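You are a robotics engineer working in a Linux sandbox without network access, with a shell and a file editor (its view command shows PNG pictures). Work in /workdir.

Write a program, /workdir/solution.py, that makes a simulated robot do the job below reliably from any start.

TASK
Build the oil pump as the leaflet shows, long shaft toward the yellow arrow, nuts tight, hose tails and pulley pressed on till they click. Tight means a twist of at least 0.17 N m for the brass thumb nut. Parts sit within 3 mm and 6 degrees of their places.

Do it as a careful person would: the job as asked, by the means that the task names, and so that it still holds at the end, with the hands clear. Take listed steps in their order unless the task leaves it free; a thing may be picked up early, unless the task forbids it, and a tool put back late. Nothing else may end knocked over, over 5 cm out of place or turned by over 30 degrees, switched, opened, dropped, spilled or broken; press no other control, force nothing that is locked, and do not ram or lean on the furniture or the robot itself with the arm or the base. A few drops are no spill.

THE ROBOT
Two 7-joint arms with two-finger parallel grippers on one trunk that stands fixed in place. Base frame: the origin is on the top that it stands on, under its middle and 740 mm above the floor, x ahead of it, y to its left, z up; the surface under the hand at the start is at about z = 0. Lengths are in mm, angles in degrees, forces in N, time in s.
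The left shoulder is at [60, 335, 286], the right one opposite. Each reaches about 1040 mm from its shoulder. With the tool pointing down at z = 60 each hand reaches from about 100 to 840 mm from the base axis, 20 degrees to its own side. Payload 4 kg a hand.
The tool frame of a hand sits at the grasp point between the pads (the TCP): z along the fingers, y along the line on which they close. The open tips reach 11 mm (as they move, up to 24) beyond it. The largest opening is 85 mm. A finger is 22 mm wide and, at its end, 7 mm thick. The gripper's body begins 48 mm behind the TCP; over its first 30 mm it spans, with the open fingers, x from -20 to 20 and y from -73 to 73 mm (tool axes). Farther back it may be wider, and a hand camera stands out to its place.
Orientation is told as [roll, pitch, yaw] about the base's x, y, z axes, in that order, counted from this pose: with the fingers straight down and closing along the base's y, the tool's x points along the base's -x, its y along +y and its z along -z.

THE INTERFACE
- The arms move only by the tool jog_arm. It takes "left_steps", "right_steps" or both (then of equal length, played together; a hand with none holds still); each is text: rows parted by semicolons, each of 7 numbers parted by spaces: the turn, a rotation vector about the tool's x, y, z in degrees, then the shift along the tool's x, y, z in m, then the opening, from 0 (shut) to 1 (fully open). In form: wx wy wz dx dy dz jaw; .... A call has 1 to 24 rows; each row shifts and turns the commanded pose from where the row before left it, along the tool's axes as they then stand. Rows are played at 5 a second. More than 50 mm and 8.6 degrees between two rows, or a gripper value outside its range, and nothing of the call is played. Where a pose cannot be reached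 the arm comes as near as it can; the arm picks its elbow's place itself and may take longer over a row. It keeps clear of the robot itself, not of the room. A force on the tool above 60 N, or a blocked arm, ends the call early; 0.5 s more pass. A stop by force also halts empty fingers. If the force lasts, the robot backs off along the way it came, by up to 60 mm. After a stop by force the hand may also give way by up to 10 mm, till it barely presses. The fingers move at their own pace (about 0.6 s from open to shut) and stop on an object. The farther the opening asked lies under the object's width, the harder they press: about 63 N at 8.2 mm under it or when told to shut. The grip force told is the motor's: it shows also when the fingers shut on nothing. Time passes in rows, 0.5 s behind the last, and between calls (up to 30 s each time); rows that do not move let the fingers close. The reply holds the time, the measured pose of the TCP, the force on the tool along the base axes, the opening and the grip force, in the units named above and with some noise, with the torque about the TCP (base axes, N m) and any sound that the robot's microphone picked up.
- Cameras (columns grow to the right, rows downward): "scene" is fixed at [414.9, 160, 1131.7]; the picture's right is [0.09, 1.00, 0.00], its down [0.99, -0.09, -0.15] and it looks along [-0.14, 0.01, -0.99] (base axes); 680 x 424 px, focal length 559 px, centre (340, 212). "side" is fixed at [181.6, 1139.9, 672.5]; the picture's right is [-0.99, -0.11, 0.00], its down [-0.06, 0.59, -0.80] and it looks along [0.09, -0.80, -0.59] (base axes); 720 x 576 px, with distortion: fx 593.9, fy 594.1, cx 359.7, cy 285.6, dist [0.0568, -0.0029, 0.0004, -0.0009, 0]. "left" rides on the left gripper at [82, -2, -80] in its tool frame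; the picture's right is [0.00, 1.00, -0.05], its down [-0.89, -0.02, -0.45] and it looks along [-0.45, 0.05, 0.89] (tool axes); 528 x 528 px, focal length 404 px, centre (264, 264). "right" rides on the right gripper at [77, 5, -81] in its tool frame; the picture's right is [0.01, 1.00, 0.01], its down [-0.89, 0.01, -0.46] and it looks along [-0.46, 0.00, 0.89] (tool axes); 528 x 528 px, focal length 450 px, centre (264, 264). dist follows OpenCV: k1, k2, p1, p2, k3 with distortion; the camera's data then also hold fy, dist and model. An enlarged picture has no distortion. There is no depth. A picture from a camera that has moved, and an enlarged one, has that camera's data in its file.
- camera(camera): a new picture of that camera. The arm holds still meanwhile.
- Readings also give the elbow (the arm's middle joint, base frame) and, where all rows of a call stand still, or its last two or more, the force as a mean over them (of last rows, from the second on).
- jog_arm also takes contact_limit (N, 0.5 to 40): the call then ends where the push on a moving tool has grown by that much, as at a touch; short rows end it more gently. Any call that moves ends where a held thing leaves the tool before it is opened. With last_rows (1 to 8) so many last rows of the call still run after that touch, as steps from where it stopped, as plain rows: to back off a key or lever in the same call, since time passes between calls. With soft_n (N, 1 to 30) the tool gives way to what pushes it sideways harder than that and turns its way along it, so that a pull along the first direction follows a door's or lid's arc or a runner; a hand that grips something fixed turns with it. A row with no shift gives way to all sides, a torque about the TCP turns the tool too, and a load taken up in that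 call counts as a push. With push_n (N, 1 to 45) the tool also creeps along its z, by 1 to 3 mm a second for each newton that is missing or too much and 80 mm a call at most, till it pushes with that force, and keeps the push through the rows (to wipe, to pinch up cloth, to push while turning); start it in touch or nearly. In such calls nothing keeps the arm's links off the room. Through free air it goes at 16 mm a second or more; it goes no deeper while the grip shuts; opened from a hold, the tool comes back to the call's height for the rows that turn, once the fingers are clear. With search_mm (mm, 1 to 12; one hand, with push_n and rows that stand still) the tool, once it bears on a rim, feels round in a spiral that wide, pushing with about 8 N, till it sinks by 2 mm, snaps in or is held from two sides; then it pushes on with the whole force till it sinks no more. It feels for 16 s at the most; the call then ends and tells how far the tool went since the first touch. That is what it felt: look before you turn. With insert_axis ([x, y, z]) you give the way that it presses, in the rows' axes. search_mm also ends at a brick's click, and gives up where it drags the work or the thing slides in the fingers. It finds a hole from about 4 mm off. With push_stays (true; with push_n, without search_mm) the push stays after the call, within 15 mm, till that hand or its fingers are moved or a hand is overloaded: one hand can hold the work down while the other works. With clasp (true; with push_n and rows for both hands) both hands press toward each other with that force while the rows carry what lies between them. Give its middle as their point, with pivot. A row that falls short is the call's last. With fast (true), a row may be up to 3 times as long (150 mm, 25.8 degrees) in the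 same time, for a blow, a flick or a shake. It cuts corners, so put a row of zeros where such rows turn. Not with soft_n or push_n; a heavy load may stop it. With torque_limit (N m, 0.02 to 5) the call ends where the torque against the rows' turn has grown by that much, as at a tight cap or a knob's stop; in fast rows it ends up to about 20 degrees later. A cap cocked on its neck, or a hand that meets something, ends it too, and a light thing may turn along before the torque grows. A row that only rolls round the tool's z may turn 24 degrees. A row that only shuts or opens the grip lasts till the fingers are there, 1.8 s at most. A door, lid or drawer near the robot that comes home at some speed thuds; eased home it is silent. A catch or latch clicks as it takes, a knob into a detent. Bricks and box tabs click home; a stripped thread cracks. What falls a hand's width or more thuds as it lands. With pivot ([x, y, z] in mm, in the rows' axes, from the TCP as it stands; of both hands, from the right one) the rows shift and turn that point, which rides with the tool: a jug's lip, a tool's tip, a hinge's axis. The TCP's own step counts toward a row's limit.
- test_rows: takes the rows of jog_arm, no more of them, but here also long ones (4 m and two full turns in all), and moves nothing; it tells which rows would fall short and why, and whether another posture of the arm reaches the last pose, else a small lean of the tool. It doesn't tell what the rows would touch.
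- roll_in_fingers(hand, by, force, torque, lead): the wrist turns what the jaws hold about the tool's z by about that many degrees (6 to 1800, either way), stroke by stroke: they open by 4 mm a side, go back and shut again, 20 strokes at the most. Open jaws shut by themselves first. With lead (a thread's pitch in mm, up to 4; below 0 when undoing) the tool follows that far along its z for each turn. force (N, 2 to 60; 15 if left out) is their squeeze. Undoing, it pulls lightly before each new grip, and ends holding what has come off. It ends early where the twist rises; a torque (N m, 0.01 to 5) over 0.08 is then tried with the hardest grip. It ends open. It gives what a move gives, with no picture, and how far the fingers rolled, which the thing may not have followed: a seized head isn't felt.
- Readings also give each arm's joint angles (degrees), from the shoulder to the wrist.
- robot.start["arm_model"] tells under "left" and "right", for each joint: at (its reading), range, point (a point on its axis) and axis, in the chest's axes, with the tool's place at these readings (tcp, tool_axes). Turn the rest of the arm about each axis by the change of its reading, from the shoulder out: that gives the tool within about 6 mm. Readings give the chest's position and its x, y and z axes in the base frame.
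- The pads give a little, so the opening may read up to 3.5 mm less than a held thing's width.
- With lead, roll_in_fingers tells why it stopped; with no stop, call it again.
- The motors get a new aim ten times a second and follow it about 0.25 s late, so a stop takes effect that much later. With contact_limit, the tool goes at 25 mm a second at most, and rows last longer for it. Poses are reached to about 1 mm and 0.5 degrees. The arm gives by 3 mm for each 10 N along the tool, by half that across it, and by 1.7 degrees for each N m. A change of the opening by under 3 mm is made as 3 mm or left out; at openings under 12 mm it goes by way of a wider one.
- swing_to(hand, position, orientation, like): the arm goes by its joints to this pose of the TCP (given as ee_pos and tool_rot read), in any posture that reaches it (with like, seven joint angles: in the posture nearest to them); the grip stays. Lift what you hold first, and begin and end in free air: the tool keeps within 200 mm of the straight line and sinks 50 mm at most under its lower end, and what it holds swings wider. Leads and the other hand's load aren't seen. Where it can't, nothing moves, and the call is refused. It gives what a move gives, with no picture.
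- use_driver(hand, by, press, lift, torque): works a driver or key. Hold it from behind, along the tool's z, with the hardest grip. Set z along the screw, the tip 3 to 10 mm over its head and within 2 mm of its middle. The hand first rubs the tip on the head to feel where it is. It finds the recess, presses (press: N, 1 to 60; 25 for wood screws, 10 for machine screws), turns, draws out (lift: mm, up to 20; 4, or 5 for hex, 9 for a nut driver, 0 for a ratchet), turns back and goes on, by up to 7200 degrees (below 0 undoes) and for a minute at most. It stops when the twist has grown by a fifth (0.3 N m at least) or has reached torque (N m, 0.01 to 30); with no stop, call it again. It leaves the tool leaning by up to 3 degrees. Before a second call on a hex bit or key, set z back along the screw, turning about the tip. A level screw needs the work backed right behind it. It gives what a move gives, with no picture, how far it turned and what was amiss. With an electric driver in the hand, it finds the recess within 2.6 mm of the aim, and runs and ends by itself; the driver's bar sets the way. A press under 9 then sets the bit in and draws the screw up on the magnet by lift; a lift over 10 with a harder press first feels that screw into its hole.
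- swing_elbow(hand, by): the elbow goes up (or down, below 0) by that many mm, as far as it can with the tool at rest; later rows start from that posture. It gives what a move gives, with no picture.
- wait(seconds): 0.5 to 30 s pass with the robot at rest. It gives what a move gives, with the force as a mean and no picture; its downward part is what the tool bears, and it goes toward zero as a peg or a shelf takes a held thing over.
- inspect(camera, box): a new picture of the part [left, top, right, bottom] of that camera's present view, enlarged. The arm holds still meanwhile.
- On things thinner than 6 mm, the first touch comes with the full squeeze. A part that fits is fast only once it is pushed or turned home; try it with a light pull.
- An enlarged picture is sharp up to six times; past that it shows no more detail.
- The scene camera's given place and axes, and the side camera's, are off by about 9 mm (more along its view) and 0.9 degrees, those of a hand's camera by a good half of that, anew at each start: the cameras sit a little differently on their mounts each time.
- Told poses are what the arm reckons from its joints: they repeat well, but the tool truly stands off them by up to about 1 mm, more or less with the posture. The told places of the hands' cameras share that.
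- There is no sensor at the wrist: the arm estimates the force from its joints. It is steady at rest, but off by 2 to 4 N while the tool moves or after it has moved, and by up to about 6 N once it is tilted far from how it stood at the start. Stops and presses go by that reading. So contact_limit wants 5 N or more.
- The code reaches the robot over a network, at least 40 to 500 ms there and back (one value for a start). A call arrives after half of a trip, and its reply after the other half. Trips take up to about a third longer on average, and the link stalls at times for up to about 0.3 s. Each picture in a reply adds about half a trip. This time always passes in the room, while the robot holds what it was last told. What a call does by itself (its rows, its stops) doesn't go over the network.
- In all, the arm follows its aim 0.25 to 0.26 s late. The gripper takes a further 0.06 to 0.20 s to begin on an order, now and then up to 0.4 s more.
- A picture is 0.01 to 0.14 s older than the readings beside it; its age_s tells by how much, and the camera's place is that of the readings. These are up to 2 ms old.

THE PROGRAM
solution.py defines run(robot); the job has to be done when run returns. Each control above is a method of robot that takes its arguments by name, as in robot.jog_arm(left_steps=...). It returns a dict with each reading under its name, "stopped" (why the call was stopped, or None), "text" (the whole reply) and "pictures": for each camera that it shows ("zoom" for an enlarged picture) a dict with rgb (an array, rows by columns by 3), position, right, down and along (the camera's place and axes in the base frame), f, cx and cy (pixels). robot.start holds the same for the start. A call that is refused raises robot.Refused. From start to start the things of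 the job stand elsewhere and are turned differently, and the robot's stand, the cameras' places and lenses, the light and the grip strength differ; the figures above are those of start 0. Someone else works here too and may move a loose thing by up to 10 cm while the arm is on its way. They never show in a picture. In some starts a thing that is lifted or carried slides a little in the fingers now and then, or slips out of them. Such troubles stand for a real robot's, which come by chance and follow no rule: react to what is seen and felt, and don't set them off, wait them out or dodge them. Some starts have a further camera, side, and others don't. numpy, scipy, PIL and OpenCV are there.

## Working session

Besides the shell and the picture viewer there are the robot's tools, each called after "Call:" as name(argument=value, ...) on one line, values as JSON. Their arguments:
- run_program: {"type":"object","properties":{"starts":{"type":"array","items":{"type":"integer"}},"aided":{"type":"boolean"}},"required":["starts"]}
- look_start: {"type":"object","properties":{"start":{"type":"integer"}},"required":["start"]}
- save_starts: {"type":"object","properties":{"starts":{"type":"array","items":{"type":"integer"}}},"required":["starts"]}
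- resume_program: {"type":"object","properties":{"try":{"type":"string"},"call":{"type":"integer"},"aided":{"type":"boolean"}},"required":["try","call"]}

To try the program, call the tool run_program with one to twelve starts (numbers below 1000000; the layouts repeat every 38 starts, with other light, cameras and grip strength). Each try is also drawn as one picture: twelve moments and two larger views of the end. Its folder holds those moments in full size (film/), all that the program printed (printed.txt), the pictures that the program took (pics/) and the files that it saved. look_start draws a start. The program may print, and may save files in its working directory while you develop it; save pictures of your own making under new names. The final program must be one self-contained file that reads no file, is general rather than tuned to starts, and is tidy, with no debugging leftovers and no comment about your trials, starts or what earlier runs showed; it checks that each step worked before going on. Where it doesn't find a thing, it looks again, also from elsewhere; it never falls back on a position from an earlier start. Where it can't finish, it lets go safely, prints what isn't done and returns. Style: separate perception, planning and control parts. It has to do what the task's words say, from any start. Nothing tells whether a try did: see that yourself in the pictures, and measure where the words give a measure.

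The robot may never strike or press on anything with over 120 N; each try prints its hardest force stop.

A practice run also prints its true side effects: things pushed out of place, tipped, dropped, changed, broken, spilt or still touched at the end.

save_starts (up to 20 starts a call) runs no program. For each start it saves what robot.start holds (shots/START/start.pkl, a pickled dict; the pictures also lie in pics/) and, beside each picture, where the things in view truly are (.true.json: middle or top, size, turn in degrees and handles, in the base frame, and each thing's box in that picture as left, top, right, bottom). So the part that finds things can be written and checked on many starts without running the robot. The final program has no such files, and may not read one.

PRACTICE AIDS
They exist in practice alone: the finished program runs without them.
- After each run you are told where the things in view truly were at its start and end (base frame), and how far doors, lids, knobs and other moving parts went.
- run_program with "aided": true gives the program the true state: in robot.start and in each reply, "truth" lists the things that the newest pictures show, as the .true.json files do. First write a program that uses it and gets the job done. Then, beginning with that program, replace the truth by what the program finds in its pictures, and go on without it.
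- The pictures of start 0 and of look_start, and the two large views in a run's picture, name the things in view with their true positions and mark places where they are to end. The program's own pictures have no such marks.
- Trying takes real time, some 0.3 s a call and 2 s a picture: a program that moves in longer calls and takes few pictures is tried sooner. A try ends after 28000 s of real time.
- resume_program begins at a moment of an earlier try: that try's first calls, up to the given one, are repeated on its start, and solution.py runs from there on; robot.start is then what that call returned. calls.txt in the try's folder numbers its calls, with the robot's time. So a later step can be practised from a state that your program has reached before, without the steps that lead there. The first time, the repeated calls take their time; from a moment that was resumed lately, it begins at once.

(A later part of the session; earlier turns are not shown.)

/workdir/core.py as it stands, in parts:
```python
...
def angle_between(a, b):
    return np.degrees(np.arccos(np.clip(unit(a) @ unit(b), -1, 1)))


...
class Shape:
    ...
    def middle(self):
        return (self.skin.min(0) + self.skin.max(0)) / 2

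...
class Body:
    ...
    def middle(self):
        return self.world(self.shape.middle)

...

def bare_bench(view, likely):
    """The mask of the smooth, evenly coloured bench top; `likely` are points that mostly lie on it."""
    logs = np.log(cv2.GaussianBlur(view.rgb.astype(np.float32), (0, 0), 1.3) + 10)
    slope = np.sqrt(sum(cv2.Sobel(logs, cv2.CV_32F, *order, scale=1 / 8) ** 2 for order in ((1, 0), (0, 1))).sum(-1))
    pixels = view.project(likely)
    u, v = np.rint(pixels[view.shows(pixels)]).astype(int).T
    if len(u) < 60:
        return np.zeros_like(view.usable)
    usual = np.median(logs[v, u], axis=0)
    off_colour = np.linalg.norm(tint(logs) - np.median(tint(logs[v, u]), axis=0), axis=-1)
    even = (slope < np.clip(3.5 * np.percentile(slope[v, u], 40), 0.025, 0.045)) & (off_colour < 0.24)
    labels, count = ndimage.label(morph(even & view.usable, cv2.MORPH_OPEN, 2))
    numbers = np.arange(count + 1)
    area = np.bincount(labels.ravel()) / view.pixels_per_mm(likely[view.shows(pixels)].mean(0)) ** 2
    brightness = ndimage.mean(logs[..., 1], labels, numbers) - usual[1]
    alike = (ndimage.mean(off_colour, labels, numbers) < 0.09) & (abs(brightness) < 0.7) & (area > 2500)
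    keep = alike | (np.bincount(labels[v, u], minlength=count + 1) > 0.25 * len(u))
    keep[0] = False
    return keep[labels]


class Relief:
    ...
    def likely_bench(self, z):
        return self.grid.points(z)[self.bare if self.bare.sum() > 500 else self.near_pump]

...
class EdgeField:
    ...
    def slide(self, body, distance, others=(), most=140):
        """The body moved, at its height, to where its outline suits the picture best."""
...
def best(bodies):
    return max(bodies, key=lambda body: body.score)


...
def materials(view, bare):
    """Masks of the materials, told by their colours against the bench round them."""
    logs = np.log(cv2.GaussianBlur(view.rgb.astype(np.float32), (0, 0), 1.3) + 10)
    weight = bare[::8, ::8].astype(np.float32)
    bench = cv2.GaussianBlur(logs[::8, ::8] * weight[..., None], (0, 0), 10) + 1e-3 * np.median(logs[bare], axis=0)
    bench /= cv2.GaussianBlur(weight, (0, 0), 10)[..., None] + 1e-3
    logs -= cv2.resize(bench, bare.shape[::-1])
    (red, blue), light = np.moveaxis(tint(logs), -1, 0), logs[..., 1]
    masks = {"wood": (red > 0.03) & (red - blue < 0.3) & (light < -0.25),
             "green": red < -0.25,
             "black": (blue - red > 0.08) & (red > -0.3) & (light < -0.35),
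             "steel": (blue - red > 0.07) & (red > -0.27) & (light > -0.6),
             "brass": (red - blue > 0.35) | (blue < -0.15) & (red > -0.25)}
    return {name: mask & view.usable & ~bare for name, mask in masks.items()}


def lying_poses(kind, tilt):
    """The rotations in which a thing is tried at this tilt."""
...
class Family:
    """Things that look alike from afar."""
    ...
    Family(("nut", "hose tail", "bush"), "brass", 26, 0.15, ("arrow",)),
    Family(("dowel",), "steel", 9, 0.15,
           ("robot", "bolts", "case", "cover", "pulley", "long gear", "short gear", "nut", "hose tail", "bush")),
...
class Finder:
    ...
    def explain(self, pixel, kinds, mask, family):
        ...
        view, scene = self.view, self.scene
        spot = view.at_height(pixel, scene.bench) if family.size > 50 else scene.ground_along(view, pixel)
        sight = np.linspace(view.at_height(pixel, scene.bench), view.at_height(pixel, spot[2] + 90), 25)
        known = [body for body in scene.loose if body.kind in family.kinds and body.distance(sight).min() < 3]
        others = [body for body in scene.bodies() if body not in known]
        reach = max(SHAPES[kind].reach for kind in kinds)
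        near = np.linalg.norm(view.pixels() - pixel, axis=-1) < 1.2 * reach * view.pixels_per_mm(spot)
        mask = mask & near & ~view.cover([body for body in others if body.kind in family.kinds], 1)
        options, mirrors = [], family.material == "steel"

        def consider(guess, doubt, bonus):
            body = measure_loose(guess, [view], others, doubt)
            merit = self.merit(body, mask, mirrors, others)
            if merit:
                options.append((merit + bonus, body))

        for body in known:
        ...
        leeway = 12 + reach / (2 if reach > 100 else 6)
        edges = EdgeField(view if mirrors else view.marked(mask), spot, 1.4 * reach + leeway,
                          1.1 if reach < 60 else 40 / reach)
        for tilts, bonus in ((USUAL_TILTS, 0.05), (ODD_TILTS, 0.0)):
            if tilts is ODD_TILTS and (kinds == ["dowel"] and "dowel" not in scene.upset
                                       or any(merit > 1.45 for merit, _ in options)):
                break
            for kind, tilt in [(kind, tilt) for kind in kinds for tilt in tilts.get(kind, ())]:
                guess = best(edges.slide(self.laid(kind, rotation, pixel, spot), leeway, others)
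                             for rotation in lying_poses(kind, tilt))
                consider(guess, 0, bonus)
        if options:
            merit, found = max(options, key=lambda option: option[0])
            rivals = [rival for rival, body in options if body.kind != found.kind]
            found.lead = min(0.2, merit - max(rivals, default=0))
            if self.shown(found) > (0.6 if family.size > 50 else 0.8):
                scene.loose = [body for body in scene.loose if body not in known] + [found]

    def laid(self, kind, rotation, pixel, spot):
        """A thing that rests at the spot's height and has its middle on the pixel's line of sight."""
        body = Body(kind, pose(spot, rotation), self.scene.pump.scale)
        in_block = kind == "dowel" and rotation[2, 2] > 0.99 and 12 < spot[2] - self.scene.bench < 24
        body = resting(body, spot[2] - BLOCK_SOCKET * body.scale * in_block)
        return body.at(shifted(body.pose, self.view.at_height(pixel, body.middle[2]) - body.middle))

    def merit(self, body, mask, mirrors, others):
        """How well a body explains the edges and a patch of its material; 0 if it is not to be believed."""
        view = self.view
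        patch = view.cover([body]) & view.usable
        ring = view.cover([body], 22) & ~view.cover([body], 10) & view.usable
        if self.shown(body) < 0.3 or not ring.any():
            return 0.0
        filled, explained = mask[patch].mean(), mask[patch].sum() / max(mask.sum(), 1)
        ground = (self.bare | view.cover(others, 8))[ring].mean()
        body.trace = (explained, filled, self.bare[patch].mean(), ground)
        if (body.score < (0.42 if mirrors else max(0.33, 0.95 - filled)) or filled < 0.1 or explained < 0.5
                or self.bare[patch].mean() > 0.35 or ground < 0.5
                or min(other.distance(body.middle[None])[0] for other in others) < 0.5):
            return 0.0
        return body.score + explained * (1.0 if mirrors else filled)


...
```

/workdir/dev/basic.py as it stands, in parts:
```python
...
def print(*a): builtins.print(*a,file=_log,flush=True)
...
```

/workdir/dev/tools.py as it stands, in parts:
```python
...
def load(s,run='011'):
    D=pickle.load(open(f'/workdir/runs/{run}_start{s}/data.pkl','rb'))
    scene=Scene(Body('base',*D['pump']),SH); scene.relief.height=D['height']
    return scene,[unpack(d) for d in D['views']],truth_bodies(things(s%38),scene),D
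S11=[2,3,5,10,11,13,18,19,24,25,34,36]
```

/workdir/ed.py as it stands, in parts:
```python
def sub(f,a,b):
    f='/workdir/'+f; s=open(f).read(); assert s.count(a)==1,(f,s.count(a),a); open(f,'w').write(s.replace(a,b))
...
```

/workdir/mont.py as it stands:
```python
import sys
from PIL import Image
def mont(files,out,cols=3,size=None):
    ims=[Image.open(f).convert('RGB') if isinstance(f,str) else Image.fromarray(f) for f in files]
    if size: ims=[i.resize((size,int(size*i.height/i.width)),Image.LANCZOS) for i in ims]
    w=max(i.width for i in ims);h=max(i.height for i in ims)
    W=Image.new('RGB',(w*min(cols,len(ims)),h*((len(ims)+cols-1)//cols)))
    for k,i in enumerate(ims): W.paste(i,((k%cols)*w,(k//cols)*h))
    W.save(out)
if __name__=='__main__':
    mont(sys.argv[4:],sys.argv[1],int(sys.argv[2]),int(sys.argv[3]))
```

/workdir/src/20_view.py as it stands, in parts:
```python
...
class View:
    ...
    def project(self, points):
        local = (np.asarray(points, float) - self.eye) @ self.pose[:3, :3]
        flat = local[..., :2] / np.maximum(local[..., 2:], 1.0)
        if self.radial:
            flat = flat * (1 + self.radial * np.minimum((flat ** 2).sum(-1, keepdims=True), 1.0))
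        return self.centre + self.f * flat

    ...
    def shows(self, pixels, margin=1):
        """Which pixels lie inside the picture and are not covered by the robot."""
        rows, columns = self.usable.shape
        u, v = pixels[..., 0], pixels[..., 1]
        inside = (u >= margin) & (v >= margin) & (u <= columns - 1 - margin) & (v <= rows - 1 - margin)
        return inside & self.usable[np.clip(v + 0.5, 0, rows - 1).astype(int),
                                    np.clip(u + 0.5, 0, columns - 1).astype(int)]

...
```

```bash
cd /workdir && cat src/60_arm.py src/70_cell.py dev/log.py dev/exp1.py
```

```text
# ======================================================================================
# Control
# ======================================================================================

class Setback(Exception):
    """A step did not work out and has to be tried anew."""


class Arm:
    """One arm with its gripper and camera."""

    def __init__(self, robot, hand):
        self.robot, self.hand = robot, hand
        self.kinematics = Kinematics(robot.start, hand)
        self._read(robot.start)
        self.jaw = WIDEST
        self.correction = np.eye(4)
        self.lens = View(robot.start["pictures"][hand])
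        self.mount = inverse(self.pose) @ self.lens.told
        self.lens.usable = ~self.lens.cover([self.fingers()], 4)
        self.pump_pose = None     # where this arm reckons the pump to be
        self.shunned = []         # tool poses that did not work

    def _read(self, reply):
        rotation = Rotation.from_euler("xyz", reply[f"{self.hand}_tool_rot"], degrees=True).as_matrix()
        self.pose = pose(reply[f"{self.hand}_ee_pos"], rotation @ TOOL_DOWN)
        self.joints = np.array(reply[f"{self.hand}_joint angles"], float)
        self.force = np.array(reply[f"{self.hand}_force"], float)
        self.opening = float(reply[f"{self.hand}_opening"])
        self.stopped, self.text = reply["stopped"], reply["text"]

    def call(self, control, **arguments):
        self._read(getattr(self.robot, control)(**arguments))

    def play(self, poses, **options):
        """Moves through tool poses, one to a row.  Tells whether all rows were played."""
        for first in range(0, len(poses), 24):
            rows = []
            for a, b in itertools.pairwise([poses[first - 1] if first else self.pose] + poses[first:first + 24]):
                step = inverse(a) @ b
                numbers = (*turn_vector(step[:3, :3]), *step[:3, 3] / 1000, self.jaw / WIDEST)
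                rows.append(" ".join(f"{number:.6f}" for number in numbers))
            self.call("jog_arm", **{f"{self.hand}_steps": "; ".join(rows)}, **options)
            if self.stopped or max(gap(self.pose, b)) > 15:
                return False
        return True

    def move(self, goal, step=ROW_MM, **options):
        return self.play(straight(self.pose, goal, step), **options)

    def rest(self):
        self.call("wait", seconds=0.5)

    def settle(self, goal, within=0.6):
        """Works off what is left of the way to a pose in free air."""
        for _ in range(3):
            distance, angle = gap(self.pose, goal)
            if distance < within and angle < within / 2 or not self.move(goal, 12):
                break

    def swing(self, goal):
        """Goes to a pose joint by joint, which also sets the elbow upright.  Tells whether it could."""
        angles = Rotation.from_matrix(goal[:3, :3] @ TOOL_DOWN).as_euler("xyz", degrees=True)
        try:
            self.call("swing_to", hand=self.hand, position=goal[:3, 3].round(2).tolist(),
                      orientation=angles.round(2).tolist(), like=self.kinematics.posture(goal).round(1).tolist())
        except self.robot.Refused:
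            return False
        return not self.stopped

    def travel(self, route):
        """Follows a route: by rows, or by swings if rows would tip the elbow over.  Tells whether it arrived."""
        goal, height = route.goal, route.height
        path = transit(self.kinematics, self.joints, self.pose, goal, height, route.tuck)
        if not self.kinematics.keeps_elbow_up(self.joints, path):
            if self.pose[2, 3] < height - 5:
                self.move(raised(self.pose, height))
            for waypoint in swing_stages(self.kinematics, self.joints, path, height):
                if not self.swing(waypoint):
                    break
            path = transit(self.kinematics, self.joints, self.pose, goal, height,
                           route.tuck * (gap(self.pose, raised(goal, height))[0] > 100))
        if self.play(path):
            self.settle(goal, 2.0)
        return gap(self.pose, goal)[0] < 5

    def grip(self, opening):
        self.jaw = float(np.clip(opening, 0, WIDEST))
        self.play([self.pose])

    def press(self, force, rows=8, **options):
        """Pushes straight down.  Tells whether something clicked."""
        axis = [round(float(value), 5) for value in -Z @ self.pose[:3, :3]]
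        self.play([self.pose] * rows, push_n=force, insert_axis=axis, **options)
        return any(sound in self.text.partition("heard")[2] for sound in ("snap", "click"))

    def fingers(self):
        return gripper(self.pose, self.opening, whole=False)

    def look(self, point=None, radius=None):
        """A new view from the hand: the whole picture, or enlarged round a point."""
        if point is None:
            return View(self.robot.camera(camera=self.hand)["pictures"][self.hand], self.correction)
        lens = self.lens.seen_from(self.pose @ self.mount @ self.correction)
        size = min(lens.usable.shape)
        half = int(np.clip(radius * lens.pixels_per_mm(point), size / 12, size / 2))
        u, v = np.clip(lens.project(point), half, size - half).astype(int).tolist()
        return self._enlarged([u - half, v - half, u + half, v + half])

    def look_sharply(self):
        """The whole picture at twice the detail."""
        size = min(self.lens.usable.shape)
        side = size * 6 // 11
        corners = itertools.product((0, size - side), repeat=2)
        tiles = [self._enlarged([u, v, u + side, v + side]) for u, v in corners]
        return stitched(self.look(), tiles)

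    def _enlarged(self, box):
        return View(self.robot.inspect(camera=self.hand, box=box)["pictures"]["zoom"], self.correction)

    def spheres(self):
        return self.kinematics.spheres(self.joints)

    def reluctance(self, tool):
        """The cost of bringing this hand to a pose: its way there, and bad experience."""
        failures = sum(d < 15 and a < 25 for d, a in (gap(tool, shunned) for shunned in self.shunned))
        return 40 * failures + abs(self.kinematics.posture(tool) - self.joints).max() / 40


class Workcell:
    """Both arms and what they know of the bench: moving about, and looking for things."""

    def __init__(self, robot):
        self.robot = robot
        self.arms = {hand: Arm(robot, hand) for hand in HANDS}
        self.scene = None
        self.last_used = None

    def other(self, arm):
        return next(other for other in self.arms.values() if other is not arm)

    def go(self, arm, goal, above_bench=150.0):
        """Brings a hand to a pose in free air, after the other arm has made way."""
        scene, idle = self.scene, self.other(arm)
        route = plan_route(scene, arm, goal, scene.bench + above_bench)
        if idle is self.last_used or arm_gap(swept_spheres(idle.kinematics, [idle.joints]), route.spheres) < 50:
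            retreat = plan_parking(scene, idle, route.spheres)
            if arm_gap(retreat.spheres, swept_spheres(arm.kinematics, [arm.joints])) < 25:
                arm.travel(plan_parking(scene, arm, retreat.spheres))
                route = plan_route(scene, arm, goal, scene.bench + above_bench)
            idle.travel(retreat)
        self.last_used = arm
        if not arm.travel(route):
            arm.shunned.append(goal)
            raise Setback(f"the {arm.hand} hand did not get where it was sent")

    def without_robot(self, view, arm=None, margin=8):
        """The view with the arms, and the fingers of the hand that took it, marked as of no use."""
        for each in self.arms.values():
            centres, radii = each.spheres()
            view.hide_spheres(centres[:UPPER_ARM + 3] if each is arm else centres, radii + margin)
        if arm:
            view.usable &= ~view.cover([arm.fingers()], margin / 2)
        return view

    def find_pump(self):
        pictures = self.robot.start["pictures"]
        views = {name: self.without_robot(View(picture), self.arms.get(name), 12) for name, picture in pictures.items()}
        evidence = [View(picture) for picture in pictures.values()]
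        score, x, y, yaw = spot_pump(evidence)
        for arm, swing in itertools.product(self.arms.values(), (1, -2)):
            if score > 0.14:
                break
            rotation = turn(X * (-25 if arm.hand == "left" else 25) * swing) @ arm.pose[:3, :3]
            arm.move(pose(arm.pose[:3, 3], rotation))
            evidence.append(arm.look())
            score, x, y, yaw = spot_pump(evidence)
        if score == 0:
            raise Setback("the pump's base was not found")
        shoulders = [arm.kinematics.shoulder for arm in self.arms.values()]
        self.scene = scene = Scene(Body("base", pose((x, y, 28), turn(Z * yaw)), 0.96), shoulders)
        for name in sorted(views, key=lambda name: name != "scene"):
            free = bare_bench(views[name], scene.relief.likely_bench(scene.bench))
            scene.relief.carve(views[name], free, scene.bench, 8 if name in HANDS else 20)
        scene.relief.lower([scene.pump.middle, 0 * X] + shoulders, (150, 130, 130, 130), (0, 0, 0, 0))
        for arm in self.arms.values():
            centres, radii = arm.spheres()
            scene.relief.lower(centres, radii + 20, centres[:, 2] - radii - 20)

    def calibrate(self, arm):
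        """Measures the base, by sight and touch, together with the seat of this hand's camera."""
        scene = self.scene
        left, middle, right = calibration_poses(scene, arm.kinematics)
        arm.jaw, views, pad_views = 30.0, [], []
        for tool in sorted([left, right], key=arm.reluctance) + [middle]:
            self.go(arm, tool, 160)
            arm.grip(arm.jaw)
            views.append(self.without_robot(arm.look(scene.pump.middle, 90), arm))
            pads = Body("pads", arm.pose, shape=pads_shape(arm.opening))
            pad_views.append((arm.look(pads.middle, 32), pads))
        results = [(*calibrate(views, scene.pump, *pair, 15), pair) for pair in pad_views]
        base, correction, pair = max(results, key=lambda result: result[0].score)
        if base.score < 0.5:
            raise Setback("the pump's base could not be measured")
        scene.pump, arm.correction = base, correction
        self.note("sight", arm)
        arm.jaw = 8.0
        tool = touch_pose(scene, arm.kinematics, arm.jaw)
        if tool is not None:
            self.go(arm, shifted(tool, 60 * Z), 100)
            arm.move(shifted(tool, 7 * Z), 20)
            if not arm.move(shifted(tool, -8 * Z), 1.5, contact_limit=6):
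                arm.press(8, 4, push_stays=True)
                felt = base.at(shifted(base.pose, Z * (arm.pose[2, 3] - tool[2, 3])))
                scene.pump, arm.correction = calibrate(views, felt, *pair, 0.01)
            arm.move(shifted(tool, 60 * Z), 20)
        arm.pump_pose = scene.pump.pose
        return views, pad_views

    def watch(self, arm):
        """Takes a sharp view from where the hand is, and brings the scene up to date with it."""
        scene = self.scene
        arm.rest()
        view = self.without_robot(arm.look_sharply(), arm, 4)
        bare = bare_bench(view, scene.relief.likely_bench(scene.bench))
        self.digest(view, bare)
        known = view.cover([scene.pump] + scene.loose, 12) & view.usable
        scene.relief.carve(view, bare | known, scene.bench, 2)
        return view

    def search(self, centre, spread, done, most_views):
        """Looks over the bench, first near a centre, until `done()`."""
        scene, grid = self.scene, self.scene.relief.grid
        points = grid.points(scene.bench)
        interest = np.exp(-np.linalg.norm(points - centre, axis=-1) / spread)
        for _ in range(most_views):
            if done():
                break
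            low = morph(scene.relief.height < 100, cv2.MORPH_DILATE, 3)
            weights = interest * np.where(low, 1.0, 0.1) * morph(scene.relief.bench, cv2.MORPH_DILATE, 8)
            target = points[np.unravel_index(ndimage.gaussian_filter(weights, 10).argmax(), grid.shape)]
            options = []
            for arm in self.arms.values():
                merit, tool = plan_vantage(scene, arm, target, 490, points[::3, ::3].reshape(-1, 3),
                                           weights[::3, ::3].ravel())
                options.append((merit + 8 * (arm is self.last_used), arm, tool))
            _, arm, tool = max(options, key=lambda option: option[0])
            interest[np.linalg.norm(points - target, axis=-1) < 130] *= 0.4
            if tool is not None:
                arm.jaw = WIDEST
                with contextlib.suppress(Setback):
                    self.go(arm, tool, 250)
                view = self.watch(arm)
                view.usable = morph(view.usable, cv2.MORPH_ERODE, 25)
                interest[view.shows(view.project(points), 60) & (unit(view.eye - points)[..., 2] > 0.65)] *= 0.08
        return done()


import pickle,time,builtins,os,traceback
from PIL import Image
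np.set_printoptions(suppress=True,precision=2,linewidth=200)
_log=open('log.txt','w'); _t0=time.time(); _n=[0]
def log(*a): builtins.print('%.0f #%d'%(time.time()-_t0,_n[0]),*[round(float(x),3) if isinstance(x,(float,np.floating)) else x for x in a],file=_log,flush=True)
def snap(tag,v,bodies=(),others=()):
    im=v.rgb.copy()
    for b,col in zip(bodies,itertools.cycle([(255,0,0),(0,90,255),(255,0,255),(0,255,255)])):
        rows=visible_edges(b,v,[o for o in list(others)+list(bodies) if o is not b])
        for u in v.project(b.world(rows[:,:3])): cv2.circle(im,(int(round(u[0]*16)),int(round(u[1]*16))),18,col,-1,cv2.LINE_AA,4)
    Image.fromarray(im).save('d%03d_%s.jpg'%(_n[0],tag.replace(' ','')),quality=88)
class Spy:
    def __init__(s,r): s.r=r; s.start=r.start; s.Refused=r.Refused; s.truth={}; s.last=None
    def __getattr__(s,name):
        f=getattr(s.r,name)
        def g(**k):
            _n[0]+=1
            try: r=f(**k)
            except Exception as e: log('REFUSED',name,str(e)[:300]); raise
            s.last=r
            if name not in('camera','inspect','wait'):
                h=k.get('hand') or ('left' if 'left_steps' in k else 'right')
                rest=[l for l in r['text'].split('\n') if l and 'joints allow' not in l and not l.startswith(('left_','right_','t:','chest'))]
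                if h+'_ee_pos' in r: log('  ',name[:4],h[0],k.get(h+'_steps','').count(';')+1,{a:b for a,b in k.items() if 'steps' not in a and a not in('hand','insert_axis')} or '','t',r['t'],r[h+'_ee_pos'],r[h+'_tool_rot'],'F',r[h+'_force'],'M',r[h+'_moment'],'o',r[h+'_opening'],r[h+'_finger_force'],'q3',r[h+'_joint angles'][2],r['stopped'] or '',' | '.join(rest)[:400])
                else: log(name,r['text'][:300])
            return r
        return g
def rel(a,b):
    d=inverse(a)@b; return np.r_[d[:3,3],turn_vector(d[:3,:3])]
def go(arm,goal,height):
    arm.travel(goal,height)
def truth_bodies(T,scene):
    out=[]
    for t in T:
        kind=[k for k,p in PARTS.items() if p.name==t['name']]
        if not kind: continue
        k=kind[0]; R=turn(Z*(t['yaw']+(180 if k=='cover' else 0)))@turn(Y*t['tilt'])
        b=Body(k,pose(t['centre'],R)@pose(-SHAPES[k].middle*scene.pump.scale),scene.pump.scale)
        low=b.skin[:,2].min()-scene.bench
        out.append(resting(b,scene.bench+(0 if low<3 else 5 if k=='dowel' else 6*b.scale)))
    return out
def run(robot):
    try: run2(Spy(robot))
    except Exception: log(traceback.format_exc())
def run2(robot):
    sc,x,y,yaw=spot_pump([View(p) for p in robot.start['pictures'].values()])
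    arms={h:Arm(robot,h) for h in HANDS}
    scene=Scene(Body('base',pose([x,y,28],turn(Z,yaw)),.96),[post(0,0,60,400)]+[post(*a.kinematics.shoulder[:2],65,350) for a in arms.values()])
    def easiest(a,poses): return min(poses,key=lambda p:np.abs(a.kinematics.posture(p)-a.joints).max()+20*max(0,10-a.kinematics.margin(a.kinematics.posture(p))))
    def park(a):
        az=heading(scene.pump.middle-a.kinematics.shoulder)+(70 if a.hand=='left' else -70)
        go(a,easiest(a,[pose(a.kinematics.shoulder+level(az)*330+Z*40,turn(Z*w)@TOOL_DOWN) for w in range(0,360,20)]),330)
    active=[None]
    def use(h):
        if active[0]!=h: park(arms['left' if h=='right' else 'right'])
        active[0]=h; return arms[h]
    pumps={}
    for h in HANDS:
        a=use(h); c=scene.pump.pose[:3,3]; az=heading(c-a.kinematics.shoulder)
        order=1 if wrap(heading(a.pose[:3,0])-az)<0 else -1
        V=[]
        for w,z,tilt,off in ((-110,150,0,0),(-40,220,20,20),(40,130,-20,0),(110,150,0,0)):
            Rs=[turn(level(az)*tilt)@turn(level(az+90)*lean)@turn(Z,az+180+w*order)@TOOL_DOWN for lean in range(-40,41,10)]
            R=min(Rs,key=lambda R:reach_cost(a.kinematics,pose(c-R[:,2]*z-R[:,0]*off,R)))
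            go(a,pose(c-R[:,2]*z-R[:,0]*off,R),130); v=a.look(c+Z*10,85); v.usable=~v.cover([a.fingers()],3); V.append(v)
        pumps[h],a.correction=calibrate(V,scene.pump); scene.pump=pumps[h]
        log(h,'cal',pumps[h].pose[:3,3],heading(pumps[h].pose[:,0]),pumps[h].scale,pumps[h].score,rel(np.eye(4),a.correction))
    scene.loose=truth_bodies(robot.start['truth'],scene); log([(b.kind,b.middle) for b in scene.loose])
    s=scene.pump.scale
    for kind,part in PARTS.items():
      for place in part.places:
        log('=====',kind,place); t=time.time()
        plans=[(plan_grasp(scene,arms,b,[scene.seat(kind,place,-6 if kind=='bush' else None)],kind=='nut'),b) for b in scene.loose if b.kind==kind]
        if not any(p[0] for p in plans): log('NO PLAN'); continue
        g,b=min([p for p in plans if p[0]],key=lambda p:p[0].cost); log('plan',g.hand,g.cost,g.opening,angle_between(g.tool[:3,2],-Z),time.time()-t)
        a=use(g.hand); a.jaw=g.opening; scene.loose.remove(b)
        scene.pump=scene.pump.at(pumps[g.hand].pose)
        go(a,g.tool@pose(-Z*(b.skin[:,2].max()-g.tool[2,3]+50)),170)
        v=a.look(b.middle,b.reach+12); m=measure_loose(b,v,[a.fingers()]+scene.bodies(),6); snap(kind+'_loose',v,[m],[a.fingers()]); log('loose',rel(b.pose,m.pose),m.score)
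        tool=m.pose@inverse(b.pose)@g.tool
        a.move(tool@pose(-Z*12),15); a.move(tool,5,contact_limit=8); log('off',rel(tool,a.pose))
        a.grip(0)
        if a.opening<3: log('MISSED'); a.grip(30); continue
        v=a.look(m.middle,m.reach+4); m1=measure_loose(m,v,[a.fingers()],0); m2=measure_held(m1,v,[a.fingers()],a.pose); snap(kind+'_grip',v,[m2],[a.fingers()])
        log('gripped',g.width,(m1.pose[:3,3]-m.pose[:3,3])@a.pose[:3,:3],m1.score,'free',(m2.pose[:3,3]-m1.pose[:3,3])@a.pose[:3,:3],turn_vector(m2.pose[:3,:3]@m1.pose[:3,:3].T)@a.pose[:3,:3],m2.score,'pinch',apply(inverse(a.pose),m1.world(part.pinches[0].point)))
        hold=inverse(a.pose)@m1.pose; free=inverse(a.pose)@m2.pose
        a.move(shifted(a.pose,Z*25),10)
        gy=heading(g.goal.pose[:,0])-heading(scene.pump.pose[:,0])
        if kind=='short gear':
            ly=heading(scene.fitted['long gear',SHAFTS[0]][:,0]); gy+=wrap(18-ly-gy,36)
        above=lambda d:shifted(scene.seat(kind,place,part.mouth,gy).pose,Z*d)@inverse(hold)
        go(a,above(12),a.pose[2,3]+100)
        held=m1.at(a.pose@hold)
        v=a.look(held.middle,held.reach+4); m3=measure_held(held,v,[a.fingers(),scene.pump],a.pose); snap(kind+'_held',v,[m3],[a.fingers()])
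        log('held',(m3.pose[:3,3]-held.pose[:3,3])@a.pose[:3,:3],turn_vector(m3.pose[:3,:3]@held.pose[:3,:3].T)@a.pose[:3,:3],m3.score)
        hold=inverse(a.pose)@m3.pose
        if kind!='hose tail': hold=hold@inverse(m2.pose)@m1.pose
        v=a.look(scene.pump.world((*place,min(part.mouth,30))),50 if held.reach<60 else 100); p=measure_pump(scene.pump,v,[a.fingers(),m3]); snap(kind+'_pump',v,[p,m3],[a.fingers()])
        log('pump',(p.pose[:3,3]-scene.pump.pose[:3,3])@a.pose[:3,:3],p.score); scene.pump=p
        a.move(above(3),5); log('off',rel(above(3),a.pose))
        depth=(part.mouth-(-6 if kind=='bush' else part.home))*s
        def height(): return scene.pump.local((a.pose@hold)[:3,3])
        if kind=='nut':
            a.play(straight(a.pose,above(1),5)+straight(above(1),above(-depth),2),contact_limit=6); log('touch',height())
            a.call('roll_in_fingers',hand=a.hand,by=720,lead=1.0,torque=0.25); log('rolled',height())
            v=a.look(scene.pump.world((*place,40)),25); snap('nut_roll',v,[m1.at(a.pose@hold),scene.pump],[a.fingers()])
            for i in range(3):
                a.call('roll_in_fingers',hand=a.hand,by=1800,lead=1.0,torque=0.25); log('rolled',height())
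                v=a.look(scene.pump.world((*place,40)),25); snap('nut_roll',v,[m1.at(a.pose@hold),scene.pump],[a.fingers()])
                log([(t['centre'],t['yaw']) for t in robot.last.get('truth',[]) if t['name']==part.name])
                if 'twist' in a.text: break
        else:
            a.play(straight(a.pose,above(1),5)+straight(above(1),above(-depth),3),contact_limit=10); log('touch',height())
            if kind in('hose tail','pulley'):
                a.press(42,rows=12); log('pressed',height())
            elif a.pose[2,3]>above(-depth)[2,3]+1.5:
                a.press(20,search_mm=3); log('searched',height())
        a.grip(g.width+8)
        a.move(shifted(a.pose,Z*45),15)
        seat=scene.seat(kind,place,None,gy)
        v=a.look(seat.middle,seat.reach+15); f=refit(seat,[v],(.1,.1,3,.02,.02,3),(2.5,1.5,.8,.4),[a.fingers(),scene.pump.at(shifted(scene.pump.pose,-Z))]); snap(kind+'_seat',v,[f],[a.fingers(),scene.pump.at(shifted(scene.pump.pose,-Z))])
        log('seat',scene.pump.local(f.pose[:3,3]),f.score,[(scene.pump.local(t['centre'])-SHAPES[kind].middle,t['tilt']) for t in robot.last.get('truth',[]) if t['name']==part.name])
        scene.build_in(kind,place,f)
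    park(a)
```

```bash
cd /workdir && cat build.py ed.py dev/tools.py dev/fake.py dev/d3.py dev/d5.py dev/collect3.py truthlib.py
```

```text
import glob,sys
src=''.join(open(f).read() for f in sorted(glob.glob('/workdir/src/*.py')))
src=src.rstrip()+'\n'
open('/workdir/core.py','w').write(src)
if len(sys.argv)>1:
    extra=''.join('\n\n'+open(f).read() for f in sys.argv[1:] if f!='final')
    open('/workdir/solution.py','w').write(src+extra)
def sub(f,a,b):
    f='/workdir/'+f; s=open(f).read(); assert s.count(a)==1,(f,s.count(a),a); open(f,'w').write(s.replace(a,b))
def between(f,a,z,b):
    f='/workdir/'+f; s=open(f).read(); assert s.count(a)==1,(f,s.count(a),a); i=s.index(a); j=s.index(z,i+1) if z else len(s); open(f,'w').write(s[:i]+b+s[j:])
import pickle,glob,sys,time
sys.path.insert(0,'/workdir')
from mont import mont
from core import *
import copy
np.set_printoptions(suppress=True,linewidth=200)
def moved(v,p):
    w=copy.copy(v); w.pose=p; return w
def draw(v,bodies,others=(),im=None,col=(255,0,0),up=1):
    im=cv2.resize(v.rgb,None,fx=up,fy=up,interpolation=cv2.INTER_CUBIC) if im is None else im
    for b in bodies:
        rows=visible_edges(b,v,[o for o in others if o is not b])
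        for u in (v.project(b.world(rows[:,:3]))+.5)*up-.5: cv2.circle(im,(int(round(u[0]*16)),int(round(u[1]*16))),14,col,-1,cv2.LINE_AA,4)
    return im
def all_rows(shape,eye):
    h=shape.hides; shape.hides=lambda p,e,g=0:np.zeros(len(p),bool)
    r=shape.outline(eye); shape.hides=h
    return r
def fit_dims(build,dims,pairs,pose_spread,reaches,sig=1.5,shared=None,quiet=False):
    """dims: dict; pairs: [(body,view)], each with own camera nudge (about the body)"""
    names=list(dims); d=np.array([dims[n] for n in names],float); d0=d.copy(); pairs=list(pairs); nd=len(d)
    acc=np.zeros((len(pairs),6)); ps=np.array(pose_spread,float)
    for reach in reaches:
        sh=build(**dict(zip(names,d))); shs=[build(**dict(zip(names,d+1e-4*e))) for e in np.eye(nd)]
        Js=[];O=[];M=[]
        for i,(b,v) in enumerate(pairs):
            b=Body(b.kind,b.pose,b.scale,0,sh); pairs[i]=(b,v)
            eye=b.local(v.eye); rows=all_rows(sh,eye); ok=~sh.hides(rows[:,:3],eye)&v.shows(v.project(b.world(rows[:,:3])),3)
            px,n=edge_pixels(b,v,rows[ok]); span=max(2,reach*v.pixels_per_mm(b.middle))
            o,s=edges_across(v,px,n,span); J=np.zeros((len(px),nd+6*len(pairs)))
            for k in range(nd):
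                r2=all_rows(shs[k],eye)
                if len(r2)==len(rows): J[:,k]=((v.project(b.world(r2[ok,:3]))-px)*n).sum(1)/1e-4*sig
            for k in range(6): J[:,nd+6*i+k]=((v.project(b.at(b.pose@nudge(np.eye(6)[k]*1e-3)).world(rows[ok,:3]))-px)*n).sum(1)/1e-3*ps[k]
            Js.append(J/span);O.append(o/span);M.append(clarity(s)*np.sqrt(s/(s[:,:1]+1e-6)))
        J=np.vstack(Js);O=np.vstack(O);M=np.vstack(M);ch=np.zeros(J.shape[1])
        for w in (.7,.55,.45,.35,.3,.25):
            W=M/(1+((O-(J@ch)[:,None])/w)**2)**2;p=W.argmax(1)[:,None];W=np.take_along_axis(W,p,1)[:,0]/(2*w)**2;T=np.take_along_axis(O,p,1)[:,0]
            ch=np.linalg.solve(J.T*W@J+np.eye(len(ch)),J.T@(W*T)-np.r_[(d-d0)/sig,(acc/ps).ravel()])
        d=d+ch[:nd]*sig; c=ch[nd:].reshape(-1,6)*ps; acc+=c
        sh=build(**dict(zip(names,d)))
        pairs=[(Body(b.kind,b.pose@nudge(x),b.scale,0,sh),v) for (b,v),x in zip(pairs,c)]
    if not quiet: print({n:round(float(x),2) for n,x in zip(names,d)},np.round([edge_support(b,v)[0] for b,v in pairs],2))
    return dict(zip(names,d)),pairs
from truthlib import *
def unpack(d):
    v=View.__new__(View); v.rgb=cv2.imdecode(d['rgb'],1); v.f=d['f']; v.centre=d['centre']; v.told=d['told']; v.pose=d['pose']; v.radial=0.; v._smooth={}
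    v.usable=np.unpackbits(d['usable'])[:v.rgb.shape[0]*v.rgb.shape[1]].reshape(v.rgb.shape[:2]).astype(bool); return v
def truth_bodies(T,scene):
    out=[]
    for t in T:
        kind=[k for k,p in PARTS.items() if p.name==t['name']]+(['block'] if t['name']=='parts block' else [])
        if not kind: continue
        k=kind[0]; R=turn(Z*(t['yaw']+(180 if k=='cover' else 0)))@turn(Y*t['tilt'])
        b=Body(k,pose(t['centre'],R)@pose(-SHAPES[k].middle*scene.pump.scale),scene.pump.scale)
        low=b.skin[:,2].min()-scene.bench
        out.append(resting(b,scene.bench+(0 if low<3 else 5 if k=='dowel' else 6*b.scale)))
    return out
SH=[np.array([60,335,286.]),np.array([60,-335,286.])]
def load(s,run='011'):
    D=pickle.load(open(f'/workdir/runs/{run}_start{s}/data.pkl','rb'))
    scene=Scene(Body('base',*D['pump']),SH); scene.relief.height=D['height']
    return scene,[unpack(d) for d in D['views']],truth_bodies(things(s%38),scene),D
S11=[2,3,5,10,11,13,18,19,24,25,34,36]
# kinematic stand-in: exercises planning code offline
import sys; sys.path.insert(0,'/workdir'); sys.path.insert(0,'/workdir/dev')
from tools import *
from truthlib import *
class R0:
    Refused=KeyError
    def __init__(s,n): s.start=start(n)
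if __name__=='__main__':
  for n in range(38):
    t=time.time(); c=Workcell(R0(n))
    try: c.find_pump()
    except AttributeError: print(n,'needs look'); continue
    o=[]
    for a in c.arms.values():
        tp=touch_pose(c.scene,a.kinematics,8.)
        ps=calibration_poses(c.scene,a.kinematics)
        o.append((None if tp is None else round(angle_between(tp[:3,2],-Z)),[(round(float(reach_cost(a.kinematics,p)),0),round(c.scene.crowding(a.kinematics,a.kinematics.posture(p)))) for p in ps]))
    print(n,c.scene.pump.pose[:2,3],o,round(time.time()-t,1))
from tools import *
from multiprocessing import Pool
cv2.setNumThreads(1)
def one(s):
    scene,V,T,D=load(s); out=[]; t=time.time()
    for i,v in enumerate(V):
        bare=bare_bench(v,scene.relief.likely_bench(scene.bench))
        if FRESH: scene.loose=[]
        Finder(v,bare,scene).update()
        if FRESH or i==len(V)-1:
          hit=set()
          for b in scene.loose:
            m=min(T,key=lambda x:np.linalg.norm((x.middle-b.middle)[:2])+(20 if x.kind!=b.kind else 0)); d=np.linalg.norm(m.middle-b.middle); a=angle_between(m.axis,b.axis)
            ok=m.kind==b.kind and d<6 and abs(m.axis[2]-b.axis[2])<.15 or b.kind=='block'; hit.add(id(m))
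            out.append((s,i,b.kind,ok,round(b.score,2),np.round(b.trace,2),'near %s %.0f %.0f'%(m.kind,d,a),b.middle.round(),round(angle_between(Z,b.axis))))
          for m in T:
            if id(m) not in hit and m.kind!='block' and (not FRESH or v.shows(v.project(m.skin),3).all() and angle_between(v.eye-m.middle,Z)<38): out.append((s,i,m.kind,None,0,0,'MISSED',v.project(m.middle).round(),round(angle_between(v.eye-m.middle,Z))))
    return out,time.time()-t
FRESH=sys.argv[1]=='f'
if __name__=='__main__':
    res=Pool(2).map(one,[int(x) for x in sys.argv[2:]] or S11); print([round(r[1]) for r in res]); O=[o for r in res for o in r[0]]
    for k in SHAPES:
        g=[o for o in O if o[2]==k and o[3]]
        if g: print(k,len(g),'score',np.percentile([o[4] for o in g],[0,10,50]).round(2),'fill',np.percentile([o[5][1] for o in g],[0,10,50]).round(2),'ground',min(o[5][3] for o in g))
    bad=[o for o in O if not o[3]]; print(len(bad))
    for o in bad[:60]: print(*[x for j,x in enumerate(o) if j!=3])
from tools import *
from multiprocessing import Pool
cv2.setNumThreads(1)
def one(c):
    s,i,u,w=c[:4]; scene,V,T,D=load(s,*c[4:]); v=V[i]; bare=bare_bench(v,scene.relief.likely_bench(scene.bench)); out=[]
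    if isinstance(u,tuple): u,w=v.project(np.array(u,float)).astype(int)
    F=Finder(v,bare,scene); j=F.merit
    def J(b,*a):
        r=j(b,*a)
        if np.linalg.norm(v.project(b.middle)-(u,w))<50: out.append((round(b.score,2),b.kind,round(angle_between(b.axis,Z)),str(np.round(getattr(b,'trace',0),2)),round(float(r),2)))
        return r
    F.merit=J; F.update()
    m=np.dstack([F.masks['brass'],F.masks['steel'],F.masks['black']]).astype(np.uint8)*255; m[bare]=60; m[~v.usable]=(90,0,90)
    crop=lambda a:np.pad(a,((80,80),(80,80),(0,0)))[w:w+160,u:u+160]
    return np.hstack([crop(draw(v,scene.loose)),crop(m)]),(c,'block' in [b.kind for b in scene.loose],sorted(out)[::-1][:3])
if __name__=='__main__':
    R=Pool(2).map(one,eval(sys.argv[1]))
    for r in R: print(*r[1])
    mont([r[0] for r in R],'/workdir/v/a.png',4,440)
def pack(v): return dict(rgb=cv2.imencode('.png',v.rgb)[1],f=v.f,centre=v.centre,told=v.told,pose=v.pose,usable=np.packbits(v.usable))
def run(robot):
    try:
        robot=Spy(robot); c=Workcell(robot); c.find_pump(); D=dict(views=[],cal={},rough=c.scene.pump.pose,pumps={})
        def note(tag,a): p=c.scene.pump; log(tag,a.hand,p.pose[:3,3],heading(p.pose[:,0]),p.scale,p.score,c.scene.bench,a.correction[:3,3])
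        c.note=note
        for a in sorted(c.arms.values(),key=lambda a:np.linalg.norm(a.pose[:3,3]-c.scene.pump.middle)):
            try:
                V,P=c.calibrate(a); note('cal',a); D['cal'][a.hand]=([pack(v) for v in V],[(pack(v),b.pose,float(b.shape.skin[:,1].max()-6.6)*2) for v,b in P]); D['pumps'][a.hand]=(c.scene.pump.pose,c.scene.pump.scale)
            except Setback as e: log('CAL FAILED',a.hand,e)
        def digest(v,bare): D['views'].append(dict(pack(v),hand=c.last_used.hand)); log('view',c.last_used.hand,v.eye)
        c.digest=digest
        c.search(c.scene.pump.middle,500,lambda:False,7)
        D['pump']=(c.scene.pump.pose,c.scene.pump.scale); D['height']=c.scene.relief.height
        pickle.dump(D,open('data.pkl','wb'))
    except Exception: log(traceback.format_exc())
import json,glob,pickle
def things(s):
    out=[]
    for f in sorted(glob.glob(f'/workdir/shots/{s}/pics/*.true.json')):
        for t in json.load(open(f))['things']:
            if not any(o['name']==t['name'] and o.get('centre')==t.get('centre') for o in out): out.append(t)
    return sorted(out,key=lambda t:t['name'])
def start(s): return pickle.load(open(f'/workdir/shots/{s}/start.pkl','rb'))
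```

```bash
cd /workdir && export OMP_NUM_THREADS=1 && python3 build.py && cd dev && time python3 d3.py c
```

```text
[49, 36, 22, 31, 39, 85, 23, 26, 55, 28, 37, 54]
block 11 score [0.55 0.74 0.86] fill [0.9  0.91 0.98] ground 0.62
bush 24 score [0.55 0.56 0.66] fill [0.54 0.73 0.8 ] ground 0.74
dowel 19 score [0.46 0.47 0.58] fill [0.13 0.16 0.24] ground 0.99
case 12 score [0.67 0.72 0.9 ] fill [0.62 0.64 0.66] ground 0.6
long gear 12 score [0.47 0.54 0.66] fill [0.52 0.56 0.74] ground 0.73
short gear 12 score [0.47 0.48 0.64] fill [0.32 0.45 0.7 ] ground 0.76
cover 12 score [0.57 0.59 0.68] fill [0.84 0.86 0.89] ground 0.82
nut 48 score [0.52 0.57 0.66] fill [0.32 0.9  0.98] ground 0.83
hose tail 22 score [0.35 0.36 0.47] fill [0.88 0.89 0.96] ground 0.81
pulley 12 score [0.55 0.7  0.78] fill [0.88 0.94 0.99] ground 0.76
6
5 6 hose tail 0 0 MISSED [2087.  638.] 66
11 6 hose tail 0.33 [0.98 0.92 0.   0.89] near hose tail 6 0 [ 363. -113.   -1.] 96
18 6 dowel 0 0 MISSED [ 36. 992.] 31
18 6 dowel 0 0 MISSED [ 58. 894.] 29
24 6 dowel 0 0 MISSED [87. 27.] 24
36 6 nut 0.35 [0.51 0.66 0.22 0.74] near hose tail 350 129 [  69. -680.    8.] 63
real	4m29.291s
user	7m48.863s
sys	0m11.158s
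```

View /workdir/start0/pics/000_scene.png

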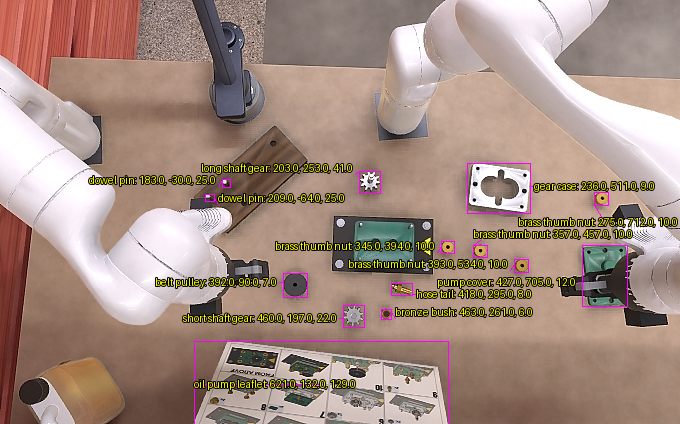

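```bash
cd /workdir/dev && export OMP_NUM_THREADS=1 && cat > d7.py <<'E'
from tools import *
for s,kind in ((18,'dowel'),(24,'dowel'),(5,'hose tail')):
    scene,V,T,D=load(s)
    for m in T:
        if m.kind==kind:
            print(s,m.middle.round(),[(i,tuple(v.project(m.middle).round().astype(int).tolist()),round(angle_between(v.eye-m.middle,Z))) for i,v in enumerate(V) if v.shows(v.project(m.middle[None]),3).all()])
E
python3 d7.py
```

```text
18 [ 767. -121.   17.] [(1, (585, 681), 22)]
18 [ 809. -126.   17.] [(1, (649, 646), 26), (3, (55, 696), 34)]
24 [ 213. -256.   18.] [(1, (770, 545), 18), (4, (130, 439), 19)]
24 [ 214. -299.   18.] [(1, (771, 474), 17), (4, (132, 362), 23), (6, (87, 27), 24)]
5 [ 751. -284.    6.] [(2, (369, 467), 10)]
5 [ 798. -356.    6.] [(2, (530, 461), 20)]
```

```bash
cd /workdir/dev && export OMP_NUM_THREADS=1 && time python3 d5.py "[(18,1,585,681),(18,1,649,646),(24,1,771,474),(24,4,132,362),(5,2,369,467),(5,2,530,461),(36,5,(69,-680,8),0),(24,1,770,545)]"
```

```text
(18, 1, 585, 681) False []
(18, 1, 649, 646) False [(0.36, 'dowel', 0, '[0.87 0.33 0.   0.36]', 0.0)]
(24, 1, 771, 474) True [(0.48, 'dowel', 0, '[0.36 0.42 0.   0.99]', 0.0), (0.46, 'dowel', 0, '[0.48 0.4  0.   0.99]', 0.0), (0.25, 'dowel', 0, '[0.14 0.14 0.   0.98]', 0.0)]
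(24, 4, 132, 362) False []
(5, 2, 369, 467) True [(0.25, 'bush', 90, '[0.4  0.75 0.   0.78]', 0.0), (0.23, 'hose tail', 72, '[0.94 0.97 0.   0.95]', 0.0), (0.21, 'bush', 0, '[0.53 0.91 0.   0.74]', 0.0)]
(5, 2, 530, 461) True [(0.43, 'hose tail', 96, '[0.95 0.98 0.   1.  ]', 1.36), (0.25, 'hose tail', 72, '[0.9  0.95 0.   0.99]', 0.0), (0.22, 'nut', 63, '[0.49 0.5  0.09 0.85]', 0.0)]
(36, 5, (69, -680, 8), 0) True [(0.35, 'nut', 63, '[0.51 0.66 0.22 0.74]', 0.69), (0.16, 'hose tail', 72, '[0.82 0.85 0.   0.78]', 0.0), (0.14, 'bush', 90, '[0.4  0.64 0.23 0.66]', 0.0)]
(24, 1, 770, 545) True [(0.36, 'dowel', 0, '[0.62 0.39 0.   0.99]', 0.0)]
real	0m28.540s
user	0m49.407s
sys	0m1.320s
```

View /workdir/v/a.png

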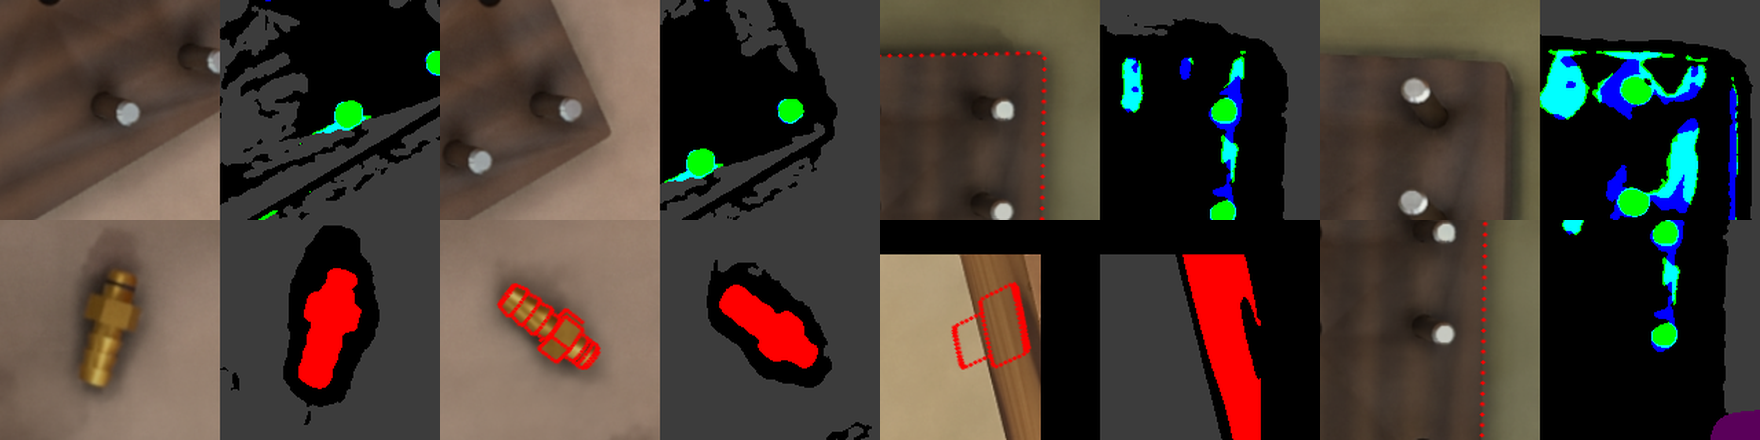

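```bash
cd /workdir && export OMP_NUM_THREADS=1 && python3 - <<'E'
from ed import *
f='src/30_detect.py'
sub(f,'''             "brass": (red''','''             "bright": (blue - red > 0.07) & (red > -0.27) & (light > -0.33),
             "brass": (red''')
sub(f,'Family(("dowel",), "steel", 9, 0.15,','Family(("dowel",), "bright", 9, 0.15,')
sub(f,'options, mirrors = [], family.material == "steel"','options, mirrors = [], family.material in ("steel", "bright")')
sub(f,'''                guess = best(edges.slide(self.laid(kind, rotation, pixel, spot), leeway, others)
                             for rotation in lying_poses(kind, tilt))
                consider(guess, 0, bonus)
''','''                guesses = [edges.slide(self.laid(kind, rotation, pixel, spot), leeway, others)
                           for rotation in lying_poses(kind, tilt)]
                first = best(guesses)
                consider(first, 0, bonus)
                if 70 < tilt < 110:
                    consider(best(guess for guess in guesses if guess.axis @ first.axis < -0.5), 0, bonus)
''')
sub(f,"if (body.score < (0.42 if mirrors else max(0.33, 0.95 - filled)) or filled < 0.1 or explained < 0.5",
"least = 0.3 if body.kind == \"dowel\" else 0.42 if mirrors else max(0.25, 1.05 - filled * explained ** 0.5)\n        if (body.score < min(least, 0.6) or filled < 0.1 or explained < 0.5")
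E
python3 build.py; cd dev; cat > b3.py <<'E'
from tools import *
import core,inspect
src=inspect.getsource(core.bare_bench).replace('def bare_bench','def bb2').replace('    keep[0] = False','''    keep[0] = False
    return [(round(float(b),2),int(a),round(float(o),2),round(float(s),3)) for b,a,k,o,s in zip(brightness,area,keep,ndimage.mean(off_colour, labels, numbers),ndimage.mean(slope, labels, numbers)) if k and abs(b)>.3]''')
exec(src,core.__dict__)
for s in S11:
    scene,V,T,D=load(s)
    print(s,[(i,r) for i,v in enumerate(V) for r in [core.bb2(v,scene.relief.likely_bench(scene.bench))] if r])
E
python3 b3.py; python3 d5.py "[(24,1,771,474),(24,4,132,362),(5,2,369,467),(36,5,(69,-680,8),0)]"
```

```text
2 []
3 []
5 []
10 []
11 [(6, [(-0.6, 3322, 0.09, 0.01)])]
13 []
18 [(1, [(-0.53, 16078, 0.04, 0.014)])]
19 []
24 []
25 [(2, [(-0.45, 6268, 0.08, 0.009), (-0.52, 4235, 0.09, 0.01)]), (3, [(-0.49, 118560, 0.09, 0.007), (-0.54, 12077, 0.08, 0.009)])]
34 []
36 []
(24, 1, 771, 474) True [(0.48, 'dowel', 0, '[0.94 0.39 0.   0.99]', 1.42)]
(24, 4, 132, 362) False []
(5, 2, 369, 467) True [(0.25, 'bush', 90, '[0.4  0.75 0.   0.78]', 0.0), (0.24, 'bush', 90, '[0.4  0.74 0.   0.78]', 0.0), (0.23, 'hose tail', 72, '[0.94 0.97 0.   0.95]', 0.0)]
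(36, 5, (69, -680, 8), 0) True [(0.35, 'nut', 63, '[0.51 0.66 0.22 0.74]', 0.0), (0.19, 'hose tail', 72, '[0.86 0.92 0.   0.8 ]', 0.0), (0.16, 'hose tail', 72, '[0.82 0.85 0.   0.78]', 0.0)]
```

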